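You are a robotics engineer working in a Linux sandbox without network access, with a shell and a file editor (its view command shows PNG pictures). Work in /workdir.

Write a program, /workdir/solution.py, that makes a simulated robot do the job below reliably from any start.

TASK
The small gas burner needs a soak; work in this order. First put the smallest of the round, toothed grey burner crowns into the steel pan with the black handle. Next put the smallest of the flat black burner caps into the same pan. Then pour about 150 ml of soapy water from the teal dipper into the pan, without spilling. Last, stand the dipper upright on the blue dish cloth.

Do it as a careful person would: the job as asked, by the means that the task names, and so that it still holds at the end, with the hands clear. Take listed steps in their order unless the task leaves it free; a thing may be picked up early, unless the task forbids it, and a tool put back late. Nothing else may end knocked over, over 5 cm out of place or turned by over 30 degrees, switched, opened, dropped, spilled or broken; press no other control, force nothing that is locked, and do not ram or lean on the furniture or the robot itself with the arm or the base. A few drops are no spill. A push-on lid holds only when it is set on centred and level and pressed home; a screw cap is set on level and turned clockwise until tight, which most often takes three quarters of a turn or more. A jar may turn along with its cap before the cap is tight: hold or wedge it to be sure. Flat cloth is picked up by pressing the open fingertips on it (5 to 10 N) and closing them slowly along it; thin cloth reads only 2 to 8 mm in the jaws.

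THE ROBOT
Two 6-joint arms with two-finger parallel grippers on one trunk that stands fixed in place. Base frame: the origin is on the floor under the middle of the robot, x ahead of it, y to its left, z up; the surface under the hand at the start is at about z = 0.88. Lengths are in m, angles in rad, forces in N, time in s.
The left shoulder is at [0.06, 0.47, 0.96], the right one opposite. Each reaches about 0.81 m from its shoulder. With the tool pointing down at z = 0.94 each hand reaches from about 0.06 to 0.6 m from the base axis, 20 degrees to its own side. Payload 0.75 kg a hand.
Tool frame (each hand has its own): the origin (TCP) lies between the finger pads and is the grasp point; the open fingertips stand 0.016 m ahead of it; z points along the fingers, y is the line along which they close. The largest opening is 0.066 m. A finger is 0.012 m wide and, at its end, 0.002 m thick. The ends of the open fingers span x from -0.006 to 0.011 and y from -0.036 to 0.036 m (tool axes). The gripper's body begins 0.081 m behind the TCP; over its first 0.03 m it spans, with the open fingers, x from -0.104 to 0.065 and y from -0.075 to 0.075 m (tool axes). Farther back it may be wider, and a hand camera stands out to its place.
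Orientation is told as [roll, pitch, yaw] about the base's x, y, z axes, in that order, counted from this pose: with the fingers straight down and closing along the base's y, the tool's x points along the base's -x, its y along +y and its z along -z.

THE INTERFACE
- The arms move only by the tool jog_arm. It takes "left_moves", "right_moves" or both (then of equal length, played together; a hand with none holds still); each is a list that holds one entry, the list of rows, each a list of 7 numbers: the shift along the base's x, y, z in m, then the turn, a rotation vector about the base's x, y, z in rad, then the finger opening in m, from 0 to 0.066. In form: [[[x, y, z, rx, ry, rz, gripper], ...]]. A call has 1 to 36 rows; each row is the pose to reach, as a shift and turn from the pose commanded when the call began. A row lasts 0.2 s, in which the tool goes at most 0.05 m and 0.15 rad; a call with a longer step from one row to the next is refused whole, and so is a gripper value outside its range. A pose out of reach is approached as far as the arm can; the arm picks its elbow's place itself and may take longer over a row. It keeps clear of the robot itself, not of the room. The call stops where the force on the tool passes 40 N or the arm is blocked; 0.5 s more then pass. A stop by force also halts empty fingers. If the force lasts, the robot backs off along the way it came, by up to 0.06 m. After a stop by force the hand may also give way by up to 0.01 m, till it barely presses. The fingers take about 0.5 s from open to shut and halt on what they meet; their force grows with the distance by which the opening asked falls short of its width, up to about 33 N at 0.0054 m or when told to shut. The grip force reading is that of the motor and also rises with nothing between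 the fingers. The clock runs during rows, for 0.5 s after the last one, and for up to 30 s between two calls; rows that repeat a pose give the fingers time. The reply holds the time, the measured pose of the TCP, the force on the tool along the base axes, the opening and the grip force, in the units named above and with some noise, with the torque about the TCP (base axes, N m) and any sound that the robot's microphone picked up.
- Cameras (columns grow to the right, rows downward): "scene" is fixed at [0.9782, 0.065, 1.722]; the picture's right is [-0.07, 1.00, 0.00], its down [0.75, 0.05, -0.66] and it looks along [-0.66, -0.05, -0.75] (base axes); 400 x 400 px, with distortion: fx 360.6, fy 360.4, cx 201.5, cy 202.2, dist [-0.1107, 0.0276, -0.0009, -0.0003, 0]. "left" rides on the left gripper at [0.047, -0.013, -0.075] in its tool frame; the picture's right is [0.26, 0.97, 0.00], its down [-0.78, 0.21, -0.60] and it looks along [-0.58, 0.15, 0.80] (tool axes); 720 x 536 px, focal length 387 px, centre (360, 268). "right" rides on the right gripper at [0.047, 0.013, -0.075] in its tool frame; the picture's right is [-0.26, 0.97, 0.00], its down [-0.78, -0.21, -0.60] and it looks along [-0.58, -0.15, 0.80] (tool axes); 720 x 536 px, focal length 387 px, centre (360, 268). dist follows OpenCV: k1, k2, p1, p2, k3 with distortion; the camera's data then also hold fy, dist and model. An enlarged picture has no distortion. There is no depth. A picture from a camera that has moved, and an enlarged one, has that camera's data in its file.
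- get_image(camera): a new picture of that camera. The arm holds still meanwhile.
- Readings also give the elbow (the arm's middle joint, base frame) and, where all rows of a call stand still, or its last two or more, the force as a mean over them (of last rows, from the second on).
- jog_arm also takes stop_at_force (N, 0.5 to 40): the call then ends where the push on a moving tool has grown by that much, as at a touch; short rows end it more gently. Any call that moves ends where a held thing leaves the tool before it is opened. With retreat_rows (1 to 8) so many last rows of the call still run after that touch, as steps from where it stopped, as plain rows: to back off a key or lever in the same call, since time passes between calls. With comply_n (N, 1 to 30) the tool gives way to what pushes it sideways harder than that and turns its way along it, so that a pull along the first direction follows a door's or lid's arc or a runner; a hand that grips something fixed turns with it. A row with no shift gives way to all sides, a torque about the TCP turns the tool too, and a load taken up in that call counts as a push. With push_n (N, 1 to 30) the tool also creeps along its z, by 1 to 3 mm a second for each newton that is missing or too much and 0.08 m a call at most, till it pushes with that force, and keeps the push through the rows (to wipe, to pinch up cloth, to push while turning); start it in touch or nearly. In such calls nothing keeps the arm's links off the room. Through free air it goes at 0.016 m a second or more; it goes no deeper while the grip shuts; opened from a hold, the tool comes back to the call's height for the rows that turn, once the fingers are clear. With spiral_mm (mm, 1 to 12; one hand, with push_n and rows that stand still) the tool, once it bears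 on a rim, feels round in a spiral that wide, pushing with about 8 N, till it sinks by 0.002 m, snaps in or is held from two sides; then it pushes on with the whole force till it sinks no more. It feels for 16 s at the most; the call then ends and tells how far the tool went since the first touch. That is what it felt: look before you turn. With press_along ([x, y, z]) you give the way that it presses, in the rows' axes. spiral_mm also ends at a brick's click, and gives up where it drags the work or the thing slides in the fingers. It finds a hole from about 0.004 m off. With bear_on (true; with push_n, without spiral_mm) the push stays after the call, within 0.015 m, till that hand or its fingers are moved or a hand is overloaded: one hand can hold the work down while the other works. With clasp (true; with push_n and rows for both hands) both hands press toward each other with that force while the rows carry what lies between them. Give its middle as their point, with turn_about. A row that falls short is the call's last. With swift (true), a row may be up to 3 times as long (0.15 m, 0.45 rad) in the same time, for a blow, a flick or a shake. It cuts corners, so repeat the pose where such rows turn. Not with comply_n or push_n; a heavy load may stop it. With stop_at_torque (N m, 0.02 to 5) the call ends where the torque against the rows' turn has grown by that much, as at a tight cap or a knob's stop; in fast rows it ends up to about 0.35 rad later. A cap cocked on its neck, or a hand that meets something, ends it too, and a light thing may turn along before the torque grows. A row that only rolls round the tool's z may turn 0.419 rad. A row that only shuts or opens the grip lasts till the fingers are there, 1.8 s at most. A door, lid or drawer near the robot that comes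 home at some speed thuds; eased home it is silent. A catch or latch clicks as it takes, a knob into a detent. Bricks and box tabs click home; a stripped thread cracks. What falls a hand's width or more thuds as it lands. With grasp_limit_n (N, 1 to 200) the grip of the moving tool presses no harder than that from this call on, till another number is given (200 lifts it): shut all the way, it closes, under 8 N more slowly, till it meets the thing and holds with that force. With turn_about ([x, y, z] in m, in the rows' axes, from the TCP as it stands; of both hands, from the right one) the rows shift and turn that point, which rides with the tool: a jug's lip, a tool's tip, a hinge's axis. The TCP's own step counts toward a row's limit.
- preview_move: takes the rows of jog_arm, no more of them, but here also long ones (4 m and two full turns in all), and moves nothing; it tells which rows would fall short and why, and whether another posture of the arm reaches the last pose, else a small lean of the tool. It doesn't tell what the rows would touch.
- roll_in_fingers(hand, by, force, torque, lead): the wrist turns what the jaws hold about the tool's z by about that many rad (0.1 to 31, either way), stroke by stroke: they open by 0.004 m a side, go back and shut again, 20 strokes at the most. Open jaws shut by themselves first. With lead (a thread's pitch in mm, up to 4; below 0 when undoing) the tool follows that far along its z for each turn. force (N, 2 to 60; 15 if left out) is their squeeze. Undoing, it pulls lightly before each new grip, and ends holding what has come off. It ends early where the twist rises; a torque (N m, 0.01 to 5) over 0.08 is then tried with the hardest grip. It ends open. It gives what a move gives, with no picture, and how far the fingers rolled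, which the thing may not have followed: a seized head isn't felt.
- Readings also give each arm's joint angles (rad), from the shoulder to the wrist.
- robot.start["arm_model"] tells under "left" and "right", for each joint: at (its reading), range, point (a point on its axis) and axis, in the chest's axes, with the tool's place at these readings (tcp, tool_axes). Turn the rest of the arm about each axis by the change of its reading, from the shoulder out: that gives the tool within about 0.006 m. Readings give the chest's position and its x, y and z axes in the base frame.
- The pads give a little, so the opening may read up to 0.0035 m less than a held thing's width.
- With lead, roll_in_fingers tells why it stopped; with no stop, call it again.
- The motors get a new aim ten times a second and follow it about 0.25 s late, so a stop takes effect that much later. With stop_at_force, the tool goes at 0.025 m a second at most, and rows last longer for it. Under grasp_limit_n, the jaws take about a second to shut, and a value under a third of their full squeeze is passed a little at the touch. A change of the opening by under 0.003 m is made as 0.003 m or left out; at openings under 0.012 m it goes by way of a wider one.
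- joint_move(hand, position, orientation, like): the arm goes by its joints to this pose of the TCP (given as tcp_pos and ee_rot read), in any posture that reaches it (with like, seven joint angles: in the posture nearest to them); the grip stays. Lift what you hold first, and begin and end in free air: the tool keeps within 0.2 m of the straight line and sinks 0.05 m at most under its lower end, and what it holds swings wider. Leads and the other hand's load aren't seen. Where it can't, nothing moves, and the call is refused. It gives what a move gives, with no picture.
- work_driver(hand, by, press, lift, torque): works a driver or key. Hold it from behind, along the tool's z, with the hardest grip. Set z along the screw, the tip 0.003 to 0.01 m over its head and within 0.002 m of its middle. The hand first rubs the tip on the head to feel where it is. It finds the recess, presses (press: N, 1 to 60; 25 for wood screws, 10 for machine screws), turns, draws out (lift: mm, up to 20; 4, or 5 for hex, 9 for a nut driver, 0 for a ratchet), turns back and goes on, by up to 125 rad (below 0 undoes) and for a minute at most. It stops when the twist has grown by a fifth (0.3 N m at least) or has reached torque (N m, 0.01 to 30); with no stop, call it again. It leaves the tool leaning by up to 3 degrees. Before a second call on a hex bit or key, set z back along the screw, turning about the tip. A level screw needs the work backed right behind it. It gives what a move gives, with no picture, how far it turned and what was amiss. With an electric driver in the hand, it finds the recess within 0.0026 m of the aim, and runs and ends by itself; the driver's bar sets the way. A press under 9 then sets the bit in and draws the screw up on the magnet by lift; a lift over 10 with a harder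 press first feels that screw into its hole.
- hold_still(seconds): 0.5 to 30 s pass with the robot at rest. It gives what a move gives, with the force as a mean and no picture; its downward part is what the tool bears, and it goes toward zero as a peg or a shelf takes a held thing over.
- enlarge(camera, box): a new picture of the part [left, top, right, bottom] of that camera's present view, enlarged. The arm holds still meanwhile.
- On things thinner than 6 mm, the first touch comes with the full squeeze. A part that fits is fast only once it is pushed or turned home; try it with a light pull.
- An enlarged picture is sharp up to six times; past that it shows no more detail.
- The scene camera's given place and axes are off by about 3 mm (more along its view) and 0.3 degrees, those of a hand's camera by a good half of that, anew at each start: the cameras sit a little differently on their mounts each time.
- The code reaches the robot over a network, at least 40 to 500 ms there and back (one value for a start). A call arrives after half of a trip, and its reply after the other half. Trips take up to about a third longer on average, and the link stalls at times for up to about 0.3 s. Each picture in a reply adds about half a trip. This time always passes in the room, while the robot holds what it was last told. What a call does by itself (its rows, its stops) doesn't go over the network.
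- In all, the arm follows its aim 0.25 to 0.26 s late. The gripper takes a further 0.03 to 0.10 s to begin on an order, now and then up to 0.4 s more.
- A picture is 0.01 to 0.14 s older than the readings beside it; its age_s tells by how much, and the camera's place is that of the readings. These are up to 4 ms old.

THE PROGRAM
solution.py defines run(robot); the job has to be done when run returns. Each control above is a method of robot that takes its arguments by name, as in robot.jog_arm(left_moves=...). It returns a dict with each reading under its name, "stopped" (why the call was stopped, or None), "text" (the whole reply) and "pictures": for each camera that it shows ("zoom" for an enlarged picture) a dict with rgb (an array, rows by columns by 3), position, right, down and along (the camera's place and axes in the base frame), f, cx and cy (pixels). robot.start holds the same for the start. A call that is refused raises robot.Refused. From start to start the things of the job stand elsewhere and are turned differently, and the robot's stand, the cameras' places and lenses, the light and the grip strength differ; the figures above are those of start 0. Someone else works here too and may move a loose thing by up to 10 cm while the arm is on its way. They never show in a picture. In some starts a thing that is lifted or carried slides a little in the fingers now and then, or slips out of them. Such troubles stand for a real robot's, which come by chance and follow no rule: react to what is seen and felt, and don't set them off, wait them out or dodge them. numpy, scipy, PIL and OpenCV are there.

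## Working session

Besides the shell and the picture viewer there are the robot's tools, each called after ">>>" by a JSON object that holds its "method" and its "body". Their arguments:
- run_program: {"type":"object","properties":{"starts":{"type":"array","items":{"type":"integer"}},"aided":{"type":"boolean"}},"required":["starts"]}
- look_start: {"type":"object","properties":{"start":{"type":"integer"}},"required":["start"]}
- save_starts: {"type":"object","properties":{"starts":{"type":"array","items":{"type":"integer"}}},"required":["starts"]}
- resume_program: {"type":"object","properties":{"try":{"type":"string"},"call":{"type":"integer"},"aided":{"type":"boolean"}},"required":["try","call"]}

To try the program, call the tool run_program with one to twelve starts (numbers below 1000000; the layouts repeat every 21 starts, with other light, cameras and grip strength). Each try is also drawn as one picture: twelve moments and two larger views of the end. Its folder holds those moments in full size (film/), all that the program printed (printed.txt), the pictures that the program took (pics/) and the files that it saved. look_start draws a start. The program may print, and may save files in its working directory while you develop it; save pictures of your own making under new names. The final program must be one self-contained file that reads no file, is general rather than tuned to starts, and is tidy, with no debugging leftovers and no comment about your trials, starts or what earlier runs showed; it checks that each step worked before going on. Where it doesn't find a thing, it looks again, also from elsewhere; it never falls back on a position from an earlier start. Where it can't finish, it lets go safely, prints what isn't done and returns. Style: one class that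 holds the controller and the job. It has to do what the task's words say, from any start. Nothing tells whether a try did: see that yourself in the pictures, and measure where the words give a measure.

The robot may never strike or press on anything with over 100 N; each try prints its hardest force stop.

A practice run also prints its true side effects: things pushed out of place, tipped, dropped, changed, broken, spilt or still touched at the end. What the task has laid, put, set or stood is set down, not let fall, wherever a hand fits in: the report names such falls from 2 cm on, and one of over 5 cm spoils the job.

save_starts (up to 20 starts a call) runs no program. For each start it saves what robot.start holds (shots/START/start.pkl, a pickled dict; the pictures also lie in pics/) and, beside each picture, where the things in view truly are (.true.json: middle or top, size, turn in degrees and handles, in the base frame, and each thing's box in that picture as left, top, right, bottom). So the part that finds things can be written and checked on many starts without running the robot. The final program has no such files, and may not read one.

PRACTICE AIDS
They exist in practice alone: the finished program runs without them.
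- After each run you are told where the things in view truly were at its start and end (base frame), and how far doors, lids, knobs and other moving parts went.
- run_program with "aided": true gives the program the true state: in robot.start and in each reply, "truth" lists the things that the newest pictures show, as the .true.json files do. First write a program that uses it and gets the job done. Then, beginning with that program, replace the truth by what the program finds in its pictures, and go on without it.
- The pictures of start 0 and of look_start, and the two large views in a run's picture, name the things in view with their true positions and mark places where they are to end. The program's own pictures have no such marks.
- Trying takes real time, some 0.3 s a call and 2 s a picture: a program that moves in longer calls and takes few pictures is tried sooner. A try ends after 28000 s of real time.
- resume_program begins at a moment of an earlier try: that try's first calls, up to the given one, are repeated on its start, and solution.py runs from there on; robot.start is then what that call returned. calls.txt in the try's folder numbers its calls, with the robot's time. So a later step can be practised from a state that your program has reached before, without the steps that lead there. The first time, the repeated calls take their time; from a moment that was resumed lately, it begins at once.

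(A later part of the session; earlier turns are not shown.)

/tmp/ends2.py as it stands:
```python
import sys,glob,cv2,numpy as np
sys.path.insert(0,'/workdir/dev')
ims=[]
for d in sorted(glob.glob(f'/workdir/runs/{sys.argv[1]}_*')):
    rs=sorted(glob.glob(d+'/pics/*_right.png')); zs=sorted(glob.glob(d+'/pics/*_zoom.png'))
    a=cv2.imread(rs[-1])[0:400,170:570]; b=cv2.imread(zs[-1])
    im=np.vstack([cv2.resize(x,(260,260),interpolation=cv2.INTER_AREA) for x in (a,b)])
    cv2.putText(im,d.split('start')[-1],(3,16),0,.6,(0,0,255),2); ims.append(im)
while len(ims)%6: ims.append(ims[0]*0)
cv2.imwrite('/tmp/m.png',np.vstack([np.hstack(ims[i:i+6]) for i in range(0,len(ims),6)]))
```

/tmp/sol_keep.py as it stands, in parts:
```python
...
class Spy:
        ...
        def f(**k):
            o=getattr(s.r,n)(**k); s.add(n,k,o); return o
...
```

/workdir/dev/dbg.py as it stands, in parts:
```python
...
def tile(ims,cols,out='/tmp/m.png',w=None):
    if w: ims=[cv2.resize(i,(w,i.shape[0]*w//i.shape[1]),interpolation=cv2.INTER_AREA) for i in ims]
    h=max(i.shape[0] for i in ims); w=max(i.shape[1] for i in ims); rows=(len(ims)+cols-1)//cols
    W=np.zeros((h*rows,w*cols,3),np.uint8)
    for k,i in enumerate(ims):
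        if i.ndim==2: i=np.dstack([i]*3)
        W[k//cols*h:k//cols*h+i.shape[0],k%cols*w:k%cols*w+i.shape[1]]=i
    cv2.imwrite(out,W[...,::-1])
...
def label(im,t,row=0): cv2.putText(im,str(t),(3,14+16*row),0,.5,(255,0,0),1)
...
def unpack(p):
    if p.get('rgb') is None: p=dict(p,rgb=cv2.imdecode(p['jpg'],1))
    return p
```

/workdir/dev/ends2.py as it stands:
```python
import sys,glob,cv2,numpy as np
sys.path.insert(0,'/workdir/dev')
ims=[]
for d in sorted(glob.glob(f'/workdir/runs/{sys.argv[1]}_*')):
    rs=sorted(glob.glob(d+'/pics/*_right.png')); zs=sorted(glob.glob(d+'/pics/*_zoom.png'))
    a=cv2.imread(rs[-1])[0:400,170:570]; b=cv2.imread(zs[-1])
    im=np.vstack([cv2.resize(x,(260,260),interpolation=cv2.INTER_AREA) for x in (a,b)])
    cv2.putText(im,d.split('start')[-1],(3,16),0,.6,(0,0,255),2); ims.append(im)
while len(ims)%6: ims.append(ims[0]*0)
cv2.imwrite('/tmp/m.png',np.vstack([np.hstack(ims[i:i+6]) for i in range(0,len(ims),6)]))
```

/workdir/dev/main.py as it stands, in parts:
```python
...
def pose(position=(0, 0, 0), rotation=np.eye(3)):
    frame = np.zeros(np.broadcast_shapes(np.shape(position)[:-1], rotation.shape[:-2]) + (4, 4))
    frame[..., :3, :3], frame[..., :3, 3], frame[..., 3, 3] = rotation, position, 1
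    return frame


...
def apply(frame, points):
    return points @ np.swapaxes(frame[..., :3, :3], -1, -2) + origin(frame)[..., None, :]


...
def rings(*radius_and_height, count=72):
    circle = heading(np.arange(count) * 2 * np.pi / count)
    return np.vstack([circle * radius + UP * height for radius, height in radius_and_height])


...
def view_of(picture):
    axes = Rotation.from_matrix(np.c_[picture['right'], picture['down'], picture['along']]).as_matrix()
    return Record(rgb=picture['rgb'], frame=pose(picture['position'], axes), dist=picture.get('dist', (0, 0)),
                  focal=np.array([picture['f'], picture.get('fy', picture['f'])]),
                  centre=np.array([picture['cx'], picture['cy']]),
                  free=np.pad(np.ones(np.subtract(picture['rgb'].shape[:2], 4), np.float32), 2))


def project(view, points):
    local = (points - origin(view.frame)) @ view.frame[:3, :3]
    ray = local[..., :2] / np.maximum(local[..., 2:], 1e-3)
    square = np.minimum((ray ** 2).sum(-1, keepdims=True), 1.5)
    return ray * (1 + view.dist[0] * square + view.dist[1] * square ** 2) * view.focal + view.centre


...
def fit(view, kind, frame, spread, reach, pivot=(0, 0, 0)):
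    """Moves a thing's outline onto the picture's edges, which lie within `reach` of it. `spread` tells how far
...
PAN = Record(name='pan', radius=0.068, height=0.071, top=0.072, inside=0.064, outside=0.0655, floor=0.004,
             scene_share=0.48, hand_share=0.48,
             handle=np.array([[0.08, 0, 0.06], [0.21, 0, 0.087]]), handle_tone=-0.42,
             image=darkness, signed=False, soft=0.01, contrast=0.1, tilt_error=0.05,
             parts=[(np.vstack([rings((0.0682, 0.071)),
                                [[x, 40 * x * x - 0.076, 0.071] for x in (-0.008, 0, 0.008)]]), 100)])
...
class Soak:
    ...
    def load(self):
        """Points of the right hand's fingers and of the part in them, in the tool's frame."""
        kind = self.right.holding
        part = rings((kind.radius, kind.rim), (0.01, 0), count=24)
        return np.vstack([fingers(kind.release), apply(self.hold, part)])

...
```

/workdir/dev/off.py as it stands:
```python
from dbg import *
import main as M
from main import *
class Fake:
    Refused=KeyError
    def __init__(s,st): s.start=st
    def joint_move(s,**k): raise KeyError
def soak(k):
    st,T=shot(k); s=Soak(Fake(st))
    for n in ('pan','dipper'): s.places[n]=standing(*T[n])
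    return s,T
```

```bash
cd /workdir/dev; cat capt.py; cat pics.py; cat ../runs/068_start278/calls.txt | sed -n 55,125p | tr '\n' ';'; ls ../runs/068_start278/pics/*.png | xargs -n1 basename | tr '\n' ' '; python ends2.py 068; cp /tmp/m.png /tmp/ends068.png
```

```text
from off import *
import sys
for d in sorted(sum([glob.glob(f'/workdir/runs/{p}*') for p in sys.argv[1:]],[])):
    L=pickle.load(open(d+'/log.pkl','rb')); J={j[0]:j for j in pickle.load(open(d+'/jogs.pkl','rb'))}; row=[]; on=False
    for n,(name,k,o) in enumerate(L):
        T={t['name']:t for t in o.get('truth',[])}
        if name!='jog_arm' or 'right_moves' not in k: continue
        g=o['right_finger_gap']; t=T.get('small burner cap')
        held=.0485<g<.054 and k['right_moves'][0][-1][6]==0
        if held or on:
            row.append(f"{n}:{g*1e3:.1f}"+(f"/{t.get('tilt',0):.0f}/{(t['centre'][2]-.88)*1e3:.0f}" if t else ''))
        on=held or on and .055<g<.06
    print(d.split('/')[-1],' '.join(row))
# pics.py run n,n,n : saved pictures of a try
from off import *
import sys,glob
r=sys.argv[1]; ims=[]
for n in map(int,sys.argv[2].split(',')):
    f=glob.glob(f'/workdir/runs/{r}/pics/{n:03d}_*.png')[0]; im=cv2.imread(f)[...,::-1]; im=cv2.resize(im,(330,330*im.shape[0]//im.shape[1]),interpolation=cv2.INTER_AREA).copy(); label(im,n); ims.append(im)
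tile(ims,min(4,len(ims)))
55 113.6 s get_image;56 115.4 s jog_arm;57 115.5 s enlarge;58 115.7 s enlarge;59 119.6 s jog_arm;60 119.7 s get_image;61 125.1 s jog_arm;62 126.5 s jog_arm;63 126.6 s get_image;64 129.2 s jog_arm;65 129.3 s get_image;66 131.7 s jog_arm;67 131.8 s get_image;68 133.6 s jog_arm;69 135.0 s jog_arm;70 136.4 s jog_arm;71 138.2 s jog_arm;72 140.0 s jog_arm;73 141.8 s jog_arm;74 147.3 s jog_arm;75 152.6 s jog_arm;76 152.7 s enlarge;77 155.2 s jog_arm;78 156.6 s jog_arm;79 158.2 s jog_arm;80 160.0 s jog_arm;81 161.6 s jog_arm;82 163.4 s jog_arm;83 165.0 s jog_arm;84 167.2 s jog_arm;85 172.2 s jog_arm;86 172.3 s enlarge;87 177.6 s jog_arm;88 183.0 s jog_arm;89 188.4 s jog_arm;90 189.2 s joint_move;91 191.2 s jog_arm;92 196.6 s jog_arm;93 196.7 s get_image;94 197.0 s get_image;95 202.6 s jog_arm;96 204.2 s jog_arm;97 204.3 s enlarge;98 204.6 s enlarge;99 208.1 s jog_arm;100 208.2 s get_image;101 213.4 s jog_arm;102 213.5 s get_image;103 218.7 s jog_arm;104 223.7 s jog_arm;105 223.8 s get_image;106 227.2 s jog_arm;107 228.7 s jog_arm;108 228.8 s get_image;109 231.2 s jog_arm;110 231.3 s get_image;111 233.9 s jog_arm;112 234.0 s enlarge;113 236.7 s jog_arm;114 236.8 s enlarge;115 238.9 s jog_arm;116 239.0 s enlarge;117 242.5 s jog_arm;118 242.6 s enlarge;119 243.8 s enlarge;120 247.5 s jog_arm;121 247.6 s enlarge;122 247.8 s enlarge;123 251.9 s jog_arm;124 252.0 s enlarge;125 252.2 s enlarge;000_left.png 000_right.png 000_scene.png 007_scene.png 008_zoom.png 009_zoom.png 010_zoom.png 011_zoom.png 012_scene.png 013_zoom.png 014_scene.png 015_zoom.png 016_scene.png 017_zoom.png 018_zoom.png 019_scene.png 021_right.png 024_right.png 029_right.png 032_right.png 034_zoom.png 035_zoom.png 038_right.png 042_right.png 044_right.png 047_right.png 057_zoom.png 070_right.png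 071_right.png 073_zoom.png 074_zoom.png 077_right.png 081_right.png 083_right.png 085_right.png 097_zoom.png 109_zoom.png 118_right.png 119_right.png 122_zoom.png 123_zoom.png 126_left.png 128_left.png 132_left.png 135_left.png 137_left.png 139_zoom.png 142_zoom.png 144_zoom.png 146_zoom.png 147_zoom.png 149_zoom.png 150_zoom.png 153_zoom.png 154_zoom.png 156_zoom.png 157_zoom.png 159_zoom.png 160_zoom.png 162_zoom.png 163_zoom.png 165_zoom.png 168_zoom.png 170_zoom.png 172_zoom.png 177_zoom.png 182_zoom.png 184_zoom.png 186_zoom.png 188_zoom.png 190_zoom.png 194_zoom.png 198_zoom.png 201_zoom.png 203_zoom.png 205_zoom.png 207_zoom.png 211_zoom.png 215_zoom.png 217_zoom.png 219_zoom.png 220_scene.png 221_zoom.png 223_zoom.png 224_zoom.png 226_zoom.png 227_zoom.png 229_zoom.png 230_zoom.png 232_zoom.png 234_zoom.png 235_zoom.png 237_zoom.png 238_scene.png 239_zoom.png 241_zoom.png 243_zoom.png 245_zoom.png 249_zoom.png 250_scene.png 
```

View /tmp/ends068.png

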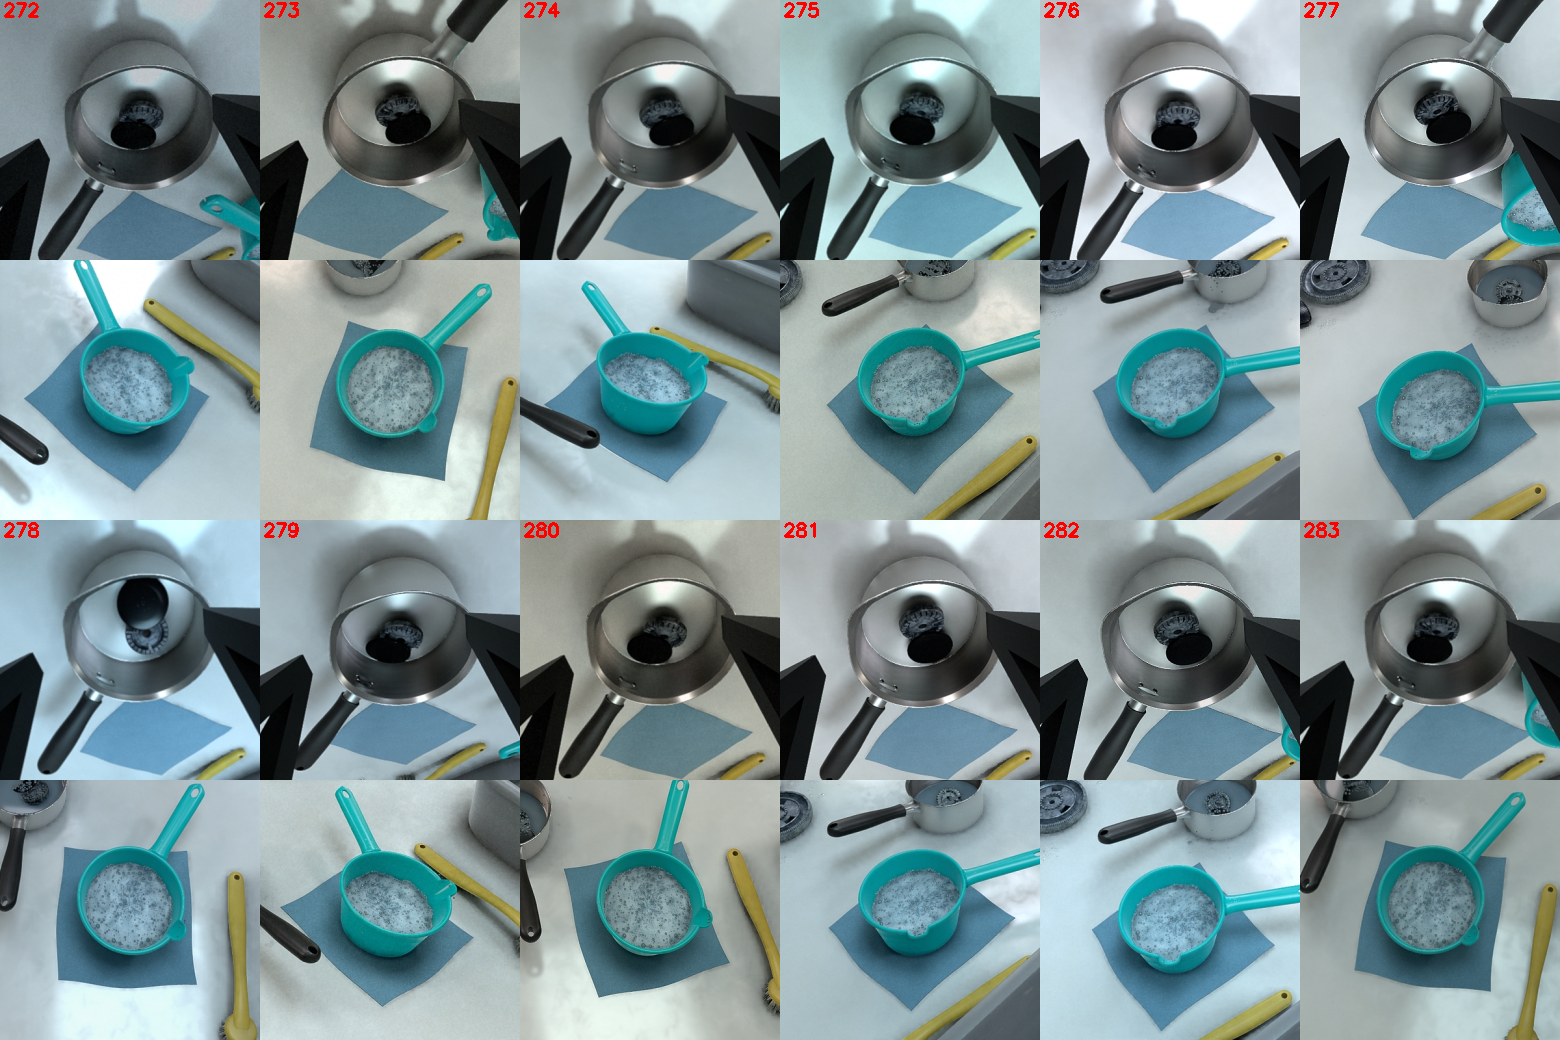

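View /workdir/runs/068_start278/film.png

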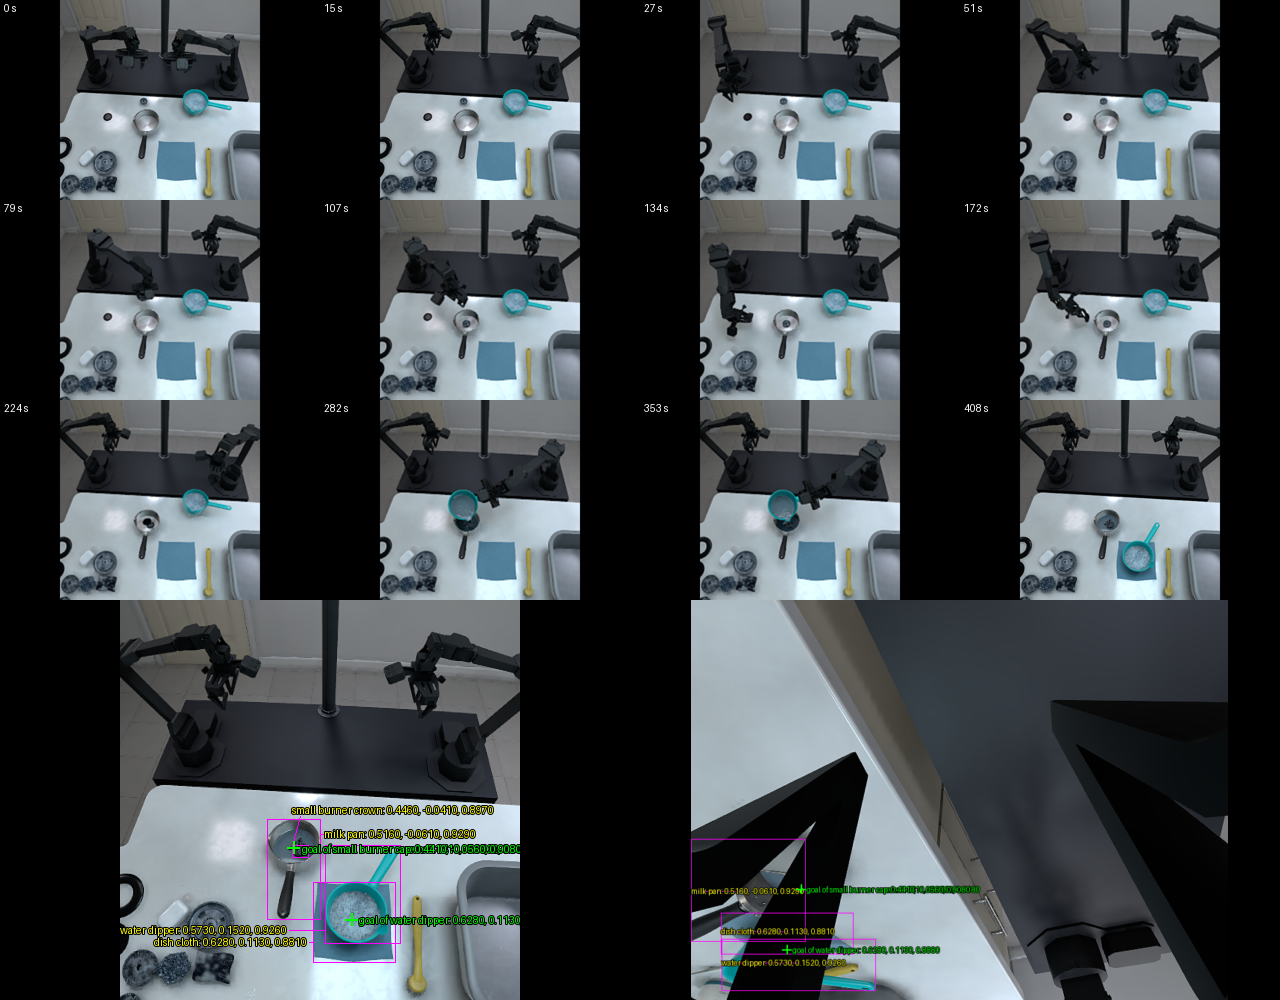

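```bash
cd /workdir/dev; cat main.py harness.py > ../solution.py; cat tr.sh; cd ../runs; for d in 068_start*; do v=$(grep -o 'about [0-9]* ml' $d/printed.txt | grep -o '[0-9]*'); n=$(grep -c 'hold_still' $d/calls.txt); echo -n "${d#068_start}:$v/$n "; done
```

```text
#!/bin/bash
# tr.sh run-dir [pattern]
grep -v -e ' fit ' -e 'stops so far: [0-9]*, the hardest at [0-9]* N.\]$' $1/trace.txt | sed 's/  */ /g' | grep -E "${2:-.}" | cut -c1-${3:-200}
272:167/4 273:169/7 274:142/4 275:136/7 276:138/4 277:156/7 278:158/10 279:164/7 280:141/4 281:139/4 282:143/4 283:141/4 
```

>>> {"method": "run_program", "body": {"starts": [278,272,273,279], "aided": true}}

```text
start 278: the program ran to its end; ended at 384 s after 202 calls; force stops 0; side effects: none; picture: runs/069_start278/film.png
truly, at the start (base frame, m): small burner crown middle [0.282, -0.1, 0.89], turned 178.0 degrees; milk pan middle [0.515, -0.064, 0.929], turned 0.0 degrees; small burner cap middle [0.402, -0.304, 0.882], turned -47.0 degrees; water dipper middle [0.316, 0.274, 0.925], turned 77.0 degrees; dish cloth middle [0.628, 0.113, 0.881], its own corners [[0.521, 0.209, 0.881], [0.529, 0.013, 0.881], [0.728, 0.02, 0.881], [0.72, 0.217, 0.881]], 100% lying open
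truly, at the end (base frame, m): small burner crown middle [0.438, -0.063, 0.897], turned -73.0 degrees; milk pan middle [0.516, -0.061, 0.929], turned -1.0 degrees; water dipper middle [0.574, 0.152, 0.926], turned 150.0 degrees; dish cloth middle [0.629, 0.113, 0.881], its own corners [[0.523, 0.209, 0.881], [0.531, 0.013, 0.881], [0.73, 0.021, 0.881], [0.72, 0.218, 0.881]], 100% lying open
truly, parts that move: top drawer slides from 0 (shut) to 475 (open) mm: 0 at the start, 0 to 0 on the way, 0 at the end
Done; about 164 ml were poured.

start 272: the program ran to its end; ended at 402 s after 203 calls; force stops 0; side effects: none; picture: runs/069_start272/film.png
truly, at the start (base frame, m): small burner crown middle [0.426, -0.32, 0.89], turned 123.0 degrees; milk pan middle [0.482, -0.081, 0.929], turned 3.0 degrees; small burner cap middle [0.403, -0.22, 0.882], turned -134.0 degrees; water dipper middle [0.427, 0.167, 0.925], turned -93.0 degrees; dish cloth middle [0.628, 0.113, 0.881], its own corners [[0.521, 0.21, 0.881], [0.529, 0.013, 0.881], [0.728, 0.02, 0.881], [0.72, 0.217, 0.881]], 100% lying open; washing up bowl middle [0.685, 0.505, 0.955], turned 0.0 degrees
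truly, at the end (base frame, m): small burner crown middle [0.403, -0.074, 0.897], turned -41.0 degrees; milk pan middle [0.48, -0.078, 0.929], turned 0.0 degrees; small burner cap middle [0.434, -0.06, 0.896], turned 123.0 degrees; water dipper middle [0.577, 0.155, 0.926], turned 149.0 degrees; dish cloth middle [0.628, 0.113, 0.881], its own corners [[0.523, 0.21, 0.881], [0.529, 0.013, 0.881], [0.728, 0.019, 0.881], [0.721, 0.216, 0.881]], 100% lying open
Done; about 162 ml were poured.

start 273: the program ran to its end; ended at 444 s after 218 calls; force stops 0; side effects: none; picture: runs/069_start273/film.png
truly, at the start (base frame, m): small burner crown middle [0.314, -0.317, 0.89], turned 63.0 degrees; milk pan middle [0.342, -0.009, 0.929], turned -171.0 degrees; small burner cap middle [0.344, -0.175, 0.882], turned -70.0 degrees; water dipper middle [0.38, 0.265, 0.925], turned 96.0 degrees; dish cloth middle [0.628, 0.113, 0.881], its own corners [[0.521, 0.209, 0.881], [0.529, 0.013, 0.881], [0.728, 0.02, 0.881], [0.72, 0.217, 0.881]], 100% lying open
truly, at the end (base frame, m): small burner crown middle [0.426, 0.004, 0.897], turned -110.0 degrees; milk pan middle [0.343, -0.009, 0.929], turned -171.0 degrees; small burner cap middle [0.429, 0.032, 0.898], turned -169.0 degrees; water dipper middle [0.575, 0.149, 0.926], turned 150.0 degrees; dish cloth middle [0.628, 0.113, 0.881], its own corners [[0.522, 0.209, 0.881], [0.53, 0.012, 0.881], [0.728, 0.019, 0.881], [0.72, 0.217, 0.881]], 100% lying open
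truly, parts that move: top drawer slides from 0 (shut) to 475 (open) mm: 0 at the start, 0 to 0 on the way, 0 at the end
Trying again: the crown is not where it was.
Done; about 162 ml were poured.

start 279: the program ran to its end; ended at 420 s after 205 calls; force stops 0; side effects: none; picture: runs/069_start279/film.png
truly, at the start (base frame, m): small burner crown middle [0.343, -0.082, 0.89], turned -143.0 degrees; milk pan middle [0.515, 0.037, 0.929], turned 0.0 degrees; small burner cap middle [0.479, -0.231, 0.882], turned 126.0 degrees; water dipper middle [0.347, 0.298, 0.925], turned -11.0 degrees; dish cloth middle [0.628, 0.213, 0.881], its own corners [[0.521, 0.31, 0.881], [0.529, 0.113, 0.881], [0.728, 0.12, 0.881], [0.72, 0.317, 0.881]], 100% lying open; wok burner ring middle [0.615, -0.428, 0.883], turned -90.0 degrees
truly, at the end (base frame, m): small burner crown middle [0.439, 0.039, 0.897], turned -73.0 degrees; milk pan middle [0.513, 0.034, 0.929], turned 1.0 degrees; small burner cap middle [0.466, 0.058, 0.897], turned 29.0 degrees; water dipper middle [0.574, 0.247, 0.926], turned 156.0 degrees; dish cloth middle [0.628, 0.213, 0.881], its own corners [[0.522, 0.31, 0.881], [0.528, 0.114, 0.881], [0.727, 0.119, 0.881], [0.72, 0.316, 0.881]], 100% lying open
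truly, parts that move: top drawer slides from 0 (shut) to 475 (open) mm: 0 at the start, 0 to 0 on the way, 0 at the end
Done; about 156 ml were poured.
```

```bash
cd /workdir/dev; cp main.py ../solution.py; python capt.py 069; for s in 278 272 273 279; do echo $s; ./tr.sh ../runs/069_start$s 'gauge|tip\(' 200; done; echo; for d in ../runs/0[4-6]*_start*; do [ -f $d/trace.txt ] && grep -q 'gauge' $d/trace.txt && { echo -n "${d#../runs/} "; grep -E 'gauge|tip\(' $d/trace.txt | sed -E 's/.*gauge\(([-0-9.e]*)\) -> ([0-9.]*) poured (-?[0-9]*) held_back (-?[0-9]*)/G\2(\3,hb\4)/; s/.*tip\([-0-9.e]*, ([0-9.]*), ([0-9.]*)\).*tipped ([0-9.]*)/T\2>\3/' | cut -c1-40 | tr '\n' ' '; echo; }; done
```

```text
069_start272 71:52.4/0/2 72:52.4/1/23 73:52.4/40/36 74:52.4/69/42 76:52.4/69/30 77:52.4/72/26 78:58.3/72/26 79:58.3/72/26 80:58.3/72/26 81:58.3/72/26 82:52.6/72/27 83:52.6/72/43 84:52.6/72/54 85:52.6/61/56 87:52.6/6/51 88:52.6/6/45 89:52.6/5/29 90:57.6/20/16 91:57.6/20/16 92:65.6/20/16
069_start273 86:52.5/0/3 87:52.5/1/18 88:52.5/38/34 89:52.5/69/41 91:52.5/70/26 92:52.5/70/26 93:52.5/69/26 94:52.5/68/25 95:58.5/68/26 96:58.5/68/26 97:50.8/68/26 98:50.8/68/43 99:50.8/68/54 100:49.8/37/58 101:49.8/29/49 103:49.8/2/53 104:49.8/2/43 105:49.8/2/47 106:49.8/2/32 107:57.8/24/18 108:57.8/24/18 109:65.8/24/18
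069_start278 70:52.4/0/2 71:52.4/0/22 72:52.4/37/36 73:52.4/68/43 75:52.4/67/32 76:52.4/68/27 77:58.5/68/26 78:58.5/66/25 79:58.5/66/25 80:52.4/66/25 81:52.4/66/40 82:52.4/65/47 83:52.4/54/50 85:52.4/2/46 86:52.4/2/38 87:52.4/2/28 88:52.4/1/26 89:52.4/7/24 90:58.5/19/16 91:58.5/19/16 92:66.1/19/16
069_start279 74:52.8/0/2 75:52.8/0/20 76:52.8/38/35 77:52.8/70/44 79:52.8/70/28 80:52.8/70/26 81:57.6/69/26 82:57.6/69/26 83:50.4/69/27 84:50.4/70/44 85:50.4/69/58 86:50.4/50/59 88:50.4/3/54 89:50.4/3/47 90:50.4/3/33 91:58.3/21/17 92:58.3/21/17 93:66.0/21/17
278
 [141-142 t274 c0.0] gauge(0.5236) -> 563.4 poured 0 held_back -288
 [143-153 t306 c0.4] tip(0.5236, 0.3144, 0.5307) -> None tipped 29.08
 [157-158 t311 c0.0] gauge(0.5236) -> 475.6 poured 88 held_back 140
 [159-170 t342 c0.4] tip(0.5236, 0.4276, 0.5624) -> None tipped 32.16
 [174-175 t347 c0.0] gauge(0.5236) -> 399.1 poured 164 held_back 121
272
 [156-157 t323 c0.1] gauge(0.5236) -> 557.6 poured 0 held_back -294
 [158-168 t356 c0.4] tip(0.5236, 0.3198, 0.536) -> None tipped 30.74
 [172-173 t360 c0.0] gauge(0.5236) -> 395.5 poured 162 held_back 91
273
 [156-157 t326 c0.0] gauge(0.3491) -> 564.2 poured 0 held_back -287
 [158-168 t360 c0.4] tip(0.3491, 0.3136, 0.53) -> None tipped 31.91
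 [172-173 t365 c0.0] gauge(0.3491) -> 432.3 poured 132 held_back 150
 [174-183 t394 c0.3] tip(0.3491, 0.4769, 0.5715) -> None tipped 34.32
 [187-188 t400 c0.0] gauge(0.3491) -> 401.7 poured 162 held_back 161
279
 [143-144 t311 c0.1] gauge(0.3491) -> 563.8 poured 0 held_back -288
 [145-155 t343 c0.4] tip(0.3491, 0.3141, 0.5304) -> None tipped 29.91
 [159-160 t348 c0.0] gauge(0.3491) -> 434.4 poured 129 held_back 115
 [161-170 t375 c0.3] tip(0.3491, 0.442, 0.5382) -> None tipped 30.77
 [174-175 t380 c0.0] gauge(0.3491) -> 407.5 poured 156 held_back 104

044_start169 G561.3(0,hb-290) T0.5326>30.06 G435.8(125,hb119) T0.5445>31.42 G401.1(160,hb110) 
044_start174 G561.6(0,hb-290) T0.5324>26.77 G468.6(93,hb89) T0.5169>29.48 G422(140,hb94) 
044_start181 G559.8(0,hb-292) T0.5341>30.52 G420.1(140,hb112) 
044_start185 G557.9(0,hb-294) T0.5357>30.62 G394.7(163,hb88) 
044_start186 G563.7(0,hb-288) T0.5304>30.26 G424.5(139,hb111) 
044_start188 G564.1(0,hb-287) T0.5301>30.38 G423.8(140,hb113) 
046_start201 G566.5(0,hb-285) T0.5279>30.72 G420(146,hb116) 
046_start203 G570(0,hb-282) T0.5247>30.13 G436.7(133,hb121) T0.5384>30.48 G426.1(144,hb117) 
046_start205 G565.7(0,hb-286) T0.5286>29.32 G437.1(129,hb106) T0.5286>29.69 G426.5(139,hb102) 
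046_start207 G561.5(0,hb-290) T0.5325>28.55 G470.4(91,hb124) T0.5495>25.58 G483.6(78,hb82) T0.5103>24.74 G487.9(74,hb70) T0.4998>24.58 G483.6(78,hb63) T0.4932>24.26 G490.3(71,hb64) T0.4939>23.84 G481.4(80,hb47) T0.4866>23.43 G484(77,hb42) T0.4866>23.59 G486.2(75,hb47) T0.4866>23.37 G491(71,hb48) T0.4866>23.01 
046_start210 G560.7(0,hb-291) T0.5332>30.17 G416.6(144,hb102) 
049_start1007 G557.3(0,hb-294) T0.5363>31.20 G390.3(167,hb95) 
049_start106 G556.5(0,hb-295) T0.5371>30.55 G412.3(144,hb105) 
049_start109 G561.6(0,hb-290) T0.5324>30.33 G423.5(138,hb112) 
049_start168 G561(0,hb-291) T0.5329>30.43 G423.9(137,hb114) 
049_start212 G554.9(0,hb-297) T0.5385>30.85 G406.8(148,hb105) 
049_start216 G560.9(0,hb-291) T0.533>30.36 G422.8(138,hb111) 
052_start228 G553.4(0,hb-298) T0.5399>31.66 G400.1(153,hb113) 
052_start233 G567.9(0,hb-284) T0.5266>29.70 G431.9(136,hb108) 
052_start234 G562.5(0,hb-289) T0.5316>30.63 G426.5(136,hb120) T0.5448>31.32 G402.9(160,hb110) 
069_start272 G557.6(0,hb-294) T0.536>30.74 G395.5(162,hb91) 
069_start273 G564.2(0,hb-287) T0.53>31.91 G432.3(132,hb150) T0.5715>34.32 G401.7(162,hb161) 
069_start278 G563.4(0,hb-288) T0.5307>29.08 G475.6(88,hb140) T0.5624>32.16 G399.1(164,hb121) 
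069_start279 G563.8(0,hb-288) T0.5304>29.91 G434.4(129,hb115) T0.5382>30.77 G407.5(156,hb104) 
```

```bash
cd /workdir/dev; cmp main.py ../solution.py && echo clean; grep -l -E 'FILLED_SHARE|0\.885|\.885' *.py | tr '\n' ' '; echo; grep -l -i -E 'pan.*level|level.*pan|depth' t*.py exp*.py | tr '\n' ' '; echo; ls -lt --time-style=+%H:%M t*.py exp*.py | awk '{print $6,$7}' | tr '\n' ';'; echo; grep -h -i -E 'ml|spil' ../runs/0[0-3]*/printed.txt | head -20
```

```text
clean
fix9.py main.py main_036.py main_045.py main_047.py main_050.py main_053.py main_055.py main_059.py main_067.py main_regrip.py main_v2.py main_v3.py main_v4.py main_v5.py main_v6.py main_v7.py main_v8.py 

06:46 exp15.py;06:32 t84.py;06:24 exp14.py;06:11 exp13.py;06:10 t83.py;06:09 t82.py;06:09 t81.py;05:56 exp12.py;05:56 t80.py;04:52 exp11.py;04:43 exp10.py;04:03 t75.py;04:02 t74.py;04:00 t73.py;03:59 t72.py;03:59 t71.py;03:58 exp9.py;03:57 t70.py;03:20 t69.py;03:16 t68.py;03:16 t67.py;02:33 t66.py;02:32 t65.py;02:13 exp8.py;01:40 exp7.py;01:40 t64.py;01:22 t63.py;01:22 t62.py;01:21 t61.py;01:21 t60.py;23:53 t58.py;23:52 t57.py;23:52 t56.py;23:50 t55.py;23:08 exp_pour.py;23:00 t54.py;22:59 t53.py;22:30 t52.py;22:25 exp6.py;21:59 t51.py;21:59 t50.py;21:28 t42.py;21:08 t45.py;21:08 exp_parts.py;21:07 t44.py;20:34 t43.py;20:31 t41.py;20:30 t40.py;20:20 t34.py;20:19 t33.py;20:18 t32.py;19:57 t15.py;19:56 t31.py;19:51 t30.py;19:50 t29.py;19:49 t28.py;19:42 exp5.py;19:42 t27.py;19:40 t26.py;19:40 t25.py;19:40 t24.py;19:39 t23.py;19:36 t22.py;19:36 t21.py;19:35 t20.py;19:35 t19.py;18:47 exp4.py;17:56 exp3.py;17:33 t18.py;17:32 t17.py;17:23 t16.py;17:17 t14.py;17:12 t13.py;17:06 exp2.py;16:40 t7.py;16:33 t12.py;16:32 t11.py;16:27 t10.py;16:26 t9.py;16:25 t8.py;16:11 exp1.py;16:01 t6.py;15:14 t5.py;15:14 t4.py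;15:03 t3.py;14:46 t2.py;14:46 t1.py;
Gave up, as the cap does not get down to the floor of the pan; 0 ml were poured. Not done: put the cap into the pan, pour the water, stand the dipper on the cloth.
Done; about 144 ml were poured.
Done; about 159 ml were poured.
Done; about 155 ml were poured.
Done; about 173 ml were poured.
Gave up, as the pan is not where it was; 0 ml were poured. Not done: put the cap into the pan, pour the water, stand the dipper on the cloth.
Done; about 138 ml were poured.
Done; about 160 ml were poured.
Done; about 171 ml were poured.
Done; about 169 ml were poured.
Done; about 145 ml were poured.
Done; about 167 ml were poured.
Done; about 149 ml were poured.
Gave up, as the pan is not where it was; 10 ml were poured. Not done: pour the water, stand the dipper on the cloth.
Done; about 152 ml were poured.
Done; about 145 ml were poured.
Done; about 147 ml were poured.
Done; about 151 ml were poured.
Done; about 149 ml were poured.
Done; about 140 ml were poured.
```

```bash
cd /workdir/dev; for f in exp_pour.py t53.py t54.py t55.py t56.py t57.py t58.py; do echo "== $f"; cut -c1-220 $f | head -40; done; grep -n -B2 -A2 -E '0\.885|FILLED' fix9.py | cut -c1-200
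```

```text
== exp_pour.py

_init=Soak.__init__
def init(s,robot):
    st=dict(robot.start); pics={}
    for c in ('scene','left','right'):
        o=robot.get_image(camera=c); pics[c]=o['pictures'][c]
    st['pictures']=pics
    if 'arm_model' not in st: st['arm_model']=pickle.load(open('/workdir/runs/032_start101/log.pkl','rb'))[0][2]['arm_model']
    robot.start=st; _init(s,robot)
Soak.__init__=init
def experiment(s):
    s.find(DIPPER); s.range_scene(); s.find(DIPPER); s.find(PAN)
    s.persist(s.pour); print('poured', s.poured); s.persist(s.stand_dipper)
== t53.py
# replays every hand-camera sight of the dipper with the present spot(), with and without the known place
from off import *
import glob,re,sys
for d in sorted(sum([glob.glob(f'/workdir/runs/{p}*') for p in sys.argv[1:]],[])):
    L=pickle.load(open(d+'/log.pkl','rb')); F=pickle.load(open(d+'/fits.pkl','rb'))
    st=dict(L[0][2]); st['pictures']={c:unpack(p) for c,p in st['pictures'].items()}
    s=Soak(Fake(st)); out=[]; R=lambda n:[x[2] for x in L[:n+1] if 'left_joint angles' in x[2]][-1]
    ns=[int(m) for m in re.findall(r'\[(\d+)-\d+ t\d+ c[\d.]+\] sight\(left, dipper',open(d+'/trace.txt').read())]
    for n in ns[:9]:
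        s.note(R(n)); fs=[f for f in F if f[0]==n]
        if not fs: continue
        ref=max([f for f in F if f[1]=='dipper' and f[0]<n and 'zoom' in L[f[0]][2]['pictures'] and f[5]>.4 and f[0]==max(g[0] for g in F if g[1]=='dipper' and g[0]<n and g[5]>.4 and 'zoom' in L[g[0]][2]['pictures'])],ke
        v=view_of(unpack(L[n][2]['pictures']['left'])); v.frame=fs[0][2]
        arm=s.left; tool=v.frame@inv(arm.mount)
        for side in (-1,1): cover(v,apply(tool,finger(arm.gap,side)),12)
        sure=ns.index(n)>=3; tilt=.02 if sure else .07; spread=(0.01,0.01,.004 if sure else .015,tilt,tilt,.05)
        r=[]
        for known in (ref,None):
            s.places={} if known is None else {'dipper':known}
            f=s.spot(v,DIPPER,origin(ref),0.12,spread)
            r.append('none' if f is None else f'{np.degrees(wrap(yaw_of(f)-yaw_of(ref))):.0f}')
        out.append('/'.join(r))
    print(d[-12:],' '.join(out),flush=True)
== t54.py
from off import *
import glob,re,sys
for d in sorted(sum([glob.glob(f'/workdir/runs/{p}*') for p in sys.argv[1:]],[])):
    L=pickle.load(open(d+'/log.pkl','rb')); F=pickle.load(open(d+'/fits.pkl','rb'))
    st=dict(L[0][2]); st['pictures']={c:unpack(p) for c,p in st['pictures'].items()}
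    s=Soak(Fake(st)); R=lambda n:[x[2] for x in L[:n+1] if 'left_joint angles' in x[2]][-1]
    n=[int(m) for m in re.findall(r'\[(\d+)-\d+ t\d+ c[\d.]+\] range_scene',open(d+'/trace.txt').read())][0]
    s.note(R(n)); f=[f for f in F if f[0]==n][0]; v=s.scene_view(unpack(L[n][2]['pictures']['zoom']))
    out=[]
    for yaw,reach in ((.02,.003),(.05,.006),(.05,.008)):
        fr,sh=fit(v,DIPPER,f[3],(.02,.02,.02,1e-6,1e-6,yaw),reach); out.append(f'{((origin(f[3])-origin(fr))*1e3).round(1)} {sh:.2f}')
    print(d[-12:],' | '.join(out))
== t55.py
from off import *
import glob,re,sys
np.set_printoptions(precision=0,suppress=True,linewidth=220)
for d in sorted(sum([glob.glob(f'/workdir/runs/{p}*') for p in sys.argv[1:]],[])):
    L=pickle.load(open(d+'/log.pkl','rb')); F=pickle.load(open(d+'/fits.pkl','rb')); J=pickle.load(open(d+'/jogs.pkl','rb'))
    st=dict(L[0][2]); st['pictures']={c:unpack(p) for c,p in st['pictures'].items()}
    s=Soak(Fake(st)); arm=s.right; T=open(d+'/trace.txt').read()
    for n,(name,k,o) in enumerate(L):
        if o.get('stopped') and 'left the tool' in o['stopped'] and 'right_moves' in k:
            m=[x for x in re.finditer(r'\[(\d+)-\d+ .*sight\(right.* dq \[(.*?)\] T \[(.*?)\]',T) if int(x.group(1))<n][-1]
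            arm.offsets=np.radians(np.array(m.group(2).split(),float)); arm.shift=np.array(m.group(3).split(),float)/1e3
            best=lambda fs:max([f for f in fs if f[0]==fs[0][0]],key=lambda f:f[5])[4]
            P=[f for f in F if f[1]=='pan' and f[5]>.5 and 'zoom' in L[f[0]][2]['pictures']]
            p0=origin(best([f for f in P if f[0]<n][::-1])); p1=origin(best([f for f in P if f[0]>n]))
            prev=[x[2] for x in L[:n] if 'right_tcp_pos' in x[2]][-1]
            tip=lambda o:apply(true_tool(arm,np.delete(o['right_joint angles'],2))[0],np.array([[0.002,0,.014]]))[0]
            a,b=tip(prev),tip(o); rows=np.array(k['right_moves'][0])[:,:3]+a
            print(d[-12:],n,o['stopped'][:20],'gap',prev['right_finger_gap'],'pan moved',(p1-p0)[:2]*1e3,'F',o['right_force'],'stop r,z',np.array([norm((b-p0)[:2]),b[2]-TABLE])*1e3)
            print('   r',norm((rows-p0)[:14,:2],axis=1)*1e3); print('   z',(rows[:14,2]-TABLE)*1e3)
== t56.py
from off import *
import glob,re,sys
rows=[]
for d in sorted(sum([glob.glob(f'/workdir/runs/{p}*') for p in sys.argv[1:]],[])):
    T=open(d+'/trace.txt').read(); ev=re.findall(r'gauge\(\S+\) -> (\S+)|tip\((\S+), (\S+), (\S+)\) -> None tipped (\S+)',T)
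    B=[float(x) for x in re.findall(r'bring\(\[\.\.\], 0\.1\) -> None D <.*? l(\S+)>',T)]
    w=None;k=0;last=None;out=[]
    for g,az,dry,tilt,tp in ev:
        if g:
            g=float(g)
            if last: rows.append((k,full,w,g,*last,B[k-1])); out.append(f'cmd {last[0]:.1f} arm {B[k-1]:.1f} seen {last[1]:.1f} -> {full-g:.0f} hb {g-water_below(np.radians(last[1]),DIPPER_LIP):.0f}')
            else: full=g if w is None else full
            w=g; last=None
        else: k+=1; last=(np.degrees(float(tilt)),float(tp))
    if len(out)>1: print(d[-12:],f'{full:.0f}',' | '.join(out))
R=np.array(rows); wb=lambda a:np.array([water_below(np.radians(x),DIPPER_LIP) for x in a])
for k in (1,2):
    r=R[R[:,0]==k]; print(k,len(r),'poured',(r[:,1]-r[:,3]).mean(),(r[:,1]-r[:,3]).std())
    for name,c in (('cmd',4),('seen',5),('arm',6)):
        h=r[:,3]-wb(r[:,c]); print('  ',name,'hb',h.mean().round(1),h.std().round(1))
print(wb([29,30,31]))
i2=np.where(R[:,0]==2)[0]; a,b=R[i2-1],R[i2]
for w in (0,.3,.5,.7,1):
    e=(b[:,3]-wb(b[:,4]))-(a[:,3]-wb(w*a[:,5]+(1-w)*a[:,4])); print('w seen',w,e.mean().round(1),e.std().round(1),np.abs(e).max().round(0))
r=R[R[:,0]==1]; print(np.sort((r[:,1]-r[:,3]).round()))
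== t57.py
from off import *
import glob,re,sys
from multiprocessing import Pool
def rough(view,frame,kind):
    size=pixel_size(view,origin(frame)); image=darkness(view)
    fine=np.abs(cv2.GaussianBlur(image,(0,0),max(.7,.0005/size))-cv2.GaussianBlur(image,(0,0),max(2.1,.0015/size)))
    disc=rings(*[(r,kind.top) for r in (.004,.008,.012,.015,.018)])
    v=sample(fine,project(view,apply(frame,disc))[None])[0]
    return np.median(v),np.percentile(v,75),v.mean()
def one(d):
    L=pickle.load(open(d+'/log.pkl','rb')); F=pickle.load(open(d+'/fits.pkl','rb')); out=[]; V={}
    for f in F:
        if f[1] in('cap','crown') and f[5]>KINDS[f[1]].share:
            n=f[0]; cam=list(L[n][2]['pictures'])[0]
            if n not in V: V[n]=view_of(unpack(L[n][2]['pictures'][cam]))
            v=V[n]; v.frame=f[2]; inpan=f[3][2,3]>.883
            out.append((d[-12:],n,f[1],cam,inpan,is_toothed(v,f[4]),inpan or stands_free(v,f[4]),f[5],*rough(v,f[4],KINDS[f[1]]),origin(f[4])))
    return out
if __name__=='__main__':
    R=sum(Pool(8).map(one,sorted(sum([glob.glob(f'/workdir/runs/{p}*') for p in sys.argv[1:]],[]))),[]); pickle.dump(R,open('/tmp/rough.pkl','wb'))
    for kind in('cap','crown'):
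        for cam,inpan in(('zoom',0),('right',0),('right',1)):
            for t in (0,1):
                r=[x for x in R if x[2]==kind and x[3]==cam and x[4]==inpan and x[5]==t and x[6]]
                if r: print(kind,cam,'pan' if inpan else 'table','toothed' if t else 'smooth',len(r),*[np.percentile([x[c] for x in r],[0,5,50,95,100]).round(3) for c in(8,10)])
== t58.py
from off import *
import glob,re,sys
np.set_printoptions(precision=0,suppress=True,linewidth=220)
E=[]
for d in sorted(sum([glob.glob(f'/workdir/runs/{p}*') for p in sys.argv[1:]],[])):
    L=pickle.load(open(d+'/log.pkl','rb')); F=pickle.load(open(d+'/fits.pkl','rb')); T=open(d+'/trace.txt').read()
    m=re.findall(r'\[\d+-(\d+) t\d+ c[\d.]+\] lies_in_pan\(crown\) -> True err \[(.*?)\]',T)
    if not m: continue
    n=int(m[-1][0]); err=np.array(m[-1][1].split(),float)
    t=[t for t in L[n][2].get('truth',[]) if t['name']=='small burner crown']
    v=view_of(unpack(L[n][2]['pictures']['right'])); fs=[f for f in F if f[0]==n]; v.frame=fs[0][2]; f=max(fs,key=lambda f:f[5])
    g=re.findall(r'plan_setting\(crown\) -> <\[(.*?)\]',T)[-1]; true=np.array(t[0]['centre']) if t else np.array(g.split(),float)
    loose=origin(f[4]); tight,sh=fit(v,CROWN,f[3],(.01,.01,.002,.02,.02,.05),.005)
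    cells=level_grid(loose,TABLE+.004+.017,.014,.0005); im=cv2.GaussianBlur(sample(darkness(v),project(v,cells)),(0,0),4); hole=cells.reshape(-1,3)[im.argmax()]
    r=[err[:2],(loose-true)[:2]*1e3,(origin(tight)-true)[:2]*1e3,(hole-true)[:2]*1e3,(origin(f[3])-true)[:2]*1e3]
    if t: E.append(r)
    print(d[-12:],t and t[0]['tilt'],'exp %s loose %s tight %s hole %s ring %s'%tuple(r),f'{sh:.2f}')
E=np.array(E); np.set_printoptions(precision=1); print(E.mean(0),E.std(0))
1-from ed import *
2:edit(("""    return 1000 * np.sum(radii ** 2""","""    return FILLED_SHARE * 1000 * np.sum(radii ** 2"""),
3-("""HELD_BACK = 140.0
4-""","""HELD_BACK = 101.0
5-# Water is this share of the volume that the cone under its visible edge has.
6:FILLED_SHARE = 0.885
7-"""),
8-("self.poured > WANTED_ML - 12","self.poured > WANTED_ML - 14"),
```

```bash
cd /workdir/dev; cat off.py; cat > level.py <<'EOF'
from off import *
import glob,sys,re
ims=[]
for d in sorted(sum([glob.glob(f'/workdir/runs/{p}*') for p in sys.argv[1:]],[])):
    L=pickle.load(open(d+'/log.pkl','rb')); F=pickle.load(open(d+'/fits.pkl','rb'))
    end=[f for f in F if f[1]=='end']
    if not end: continue
    n,_,shift,places=end[-1]
    v=view_of(unpack(L[n][2]['pictures']['zoom'])); v.frame=pose(shift)@v.frame
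    frame,share=fit(v,PAN,places['pan'],(.01,.01,1e-6,1e-6,1e-6,.05),.004)
    im=v.rgb.copy(); k=760/im.shape[1]; im=cv2.resize(im,None,fx=k,fy=k,interpolation=cv2.INTER_CUBIC)
    for h,c in ((.004,(255,255,0)),(.012,(0,255,0)),(.016,(255,0,0)),(.020,(0,128,255)),(.071,(255,0,255))):
        for p in project(v,apply(frame,rings((.064 if h<.07 else .0682,h),count=36))): cv2.circle(im,tuple(np.int32(p*k-.5)),1,c,-1)
    m=re.search(r'about (\d+)',open(d+'/printed.txt').read())
    label(im,d[-3:]+' '+(m.group(1) if m else '')); ims.append(im); print(d,share,v.rgb.shape)
tile(ims,2)
EOF
python level.py 069
```

```text
from dbg import *
import main as M
from main import *
class Fake:
    Refused=KeyError
    def __init__(s,st): s.start=st
    def joint_move(s,**k): raise KeyError
def soak(k):
    st,T=shot(k); s=Soak(Fake(st))
    for n in ('pan','dipper'): s.places[n]=standing(*T[n])
    return s,T
/workdir/runs/069_start272 0.9 (400, 400, 3)
/workdir/runs/069_start273 0.88 (400, 400, 3)
/workdir/runs/069_start278 0.73 (400, 400, 3)
/workdir/runs/069_start279 0.86 (400, 400, 3)
```

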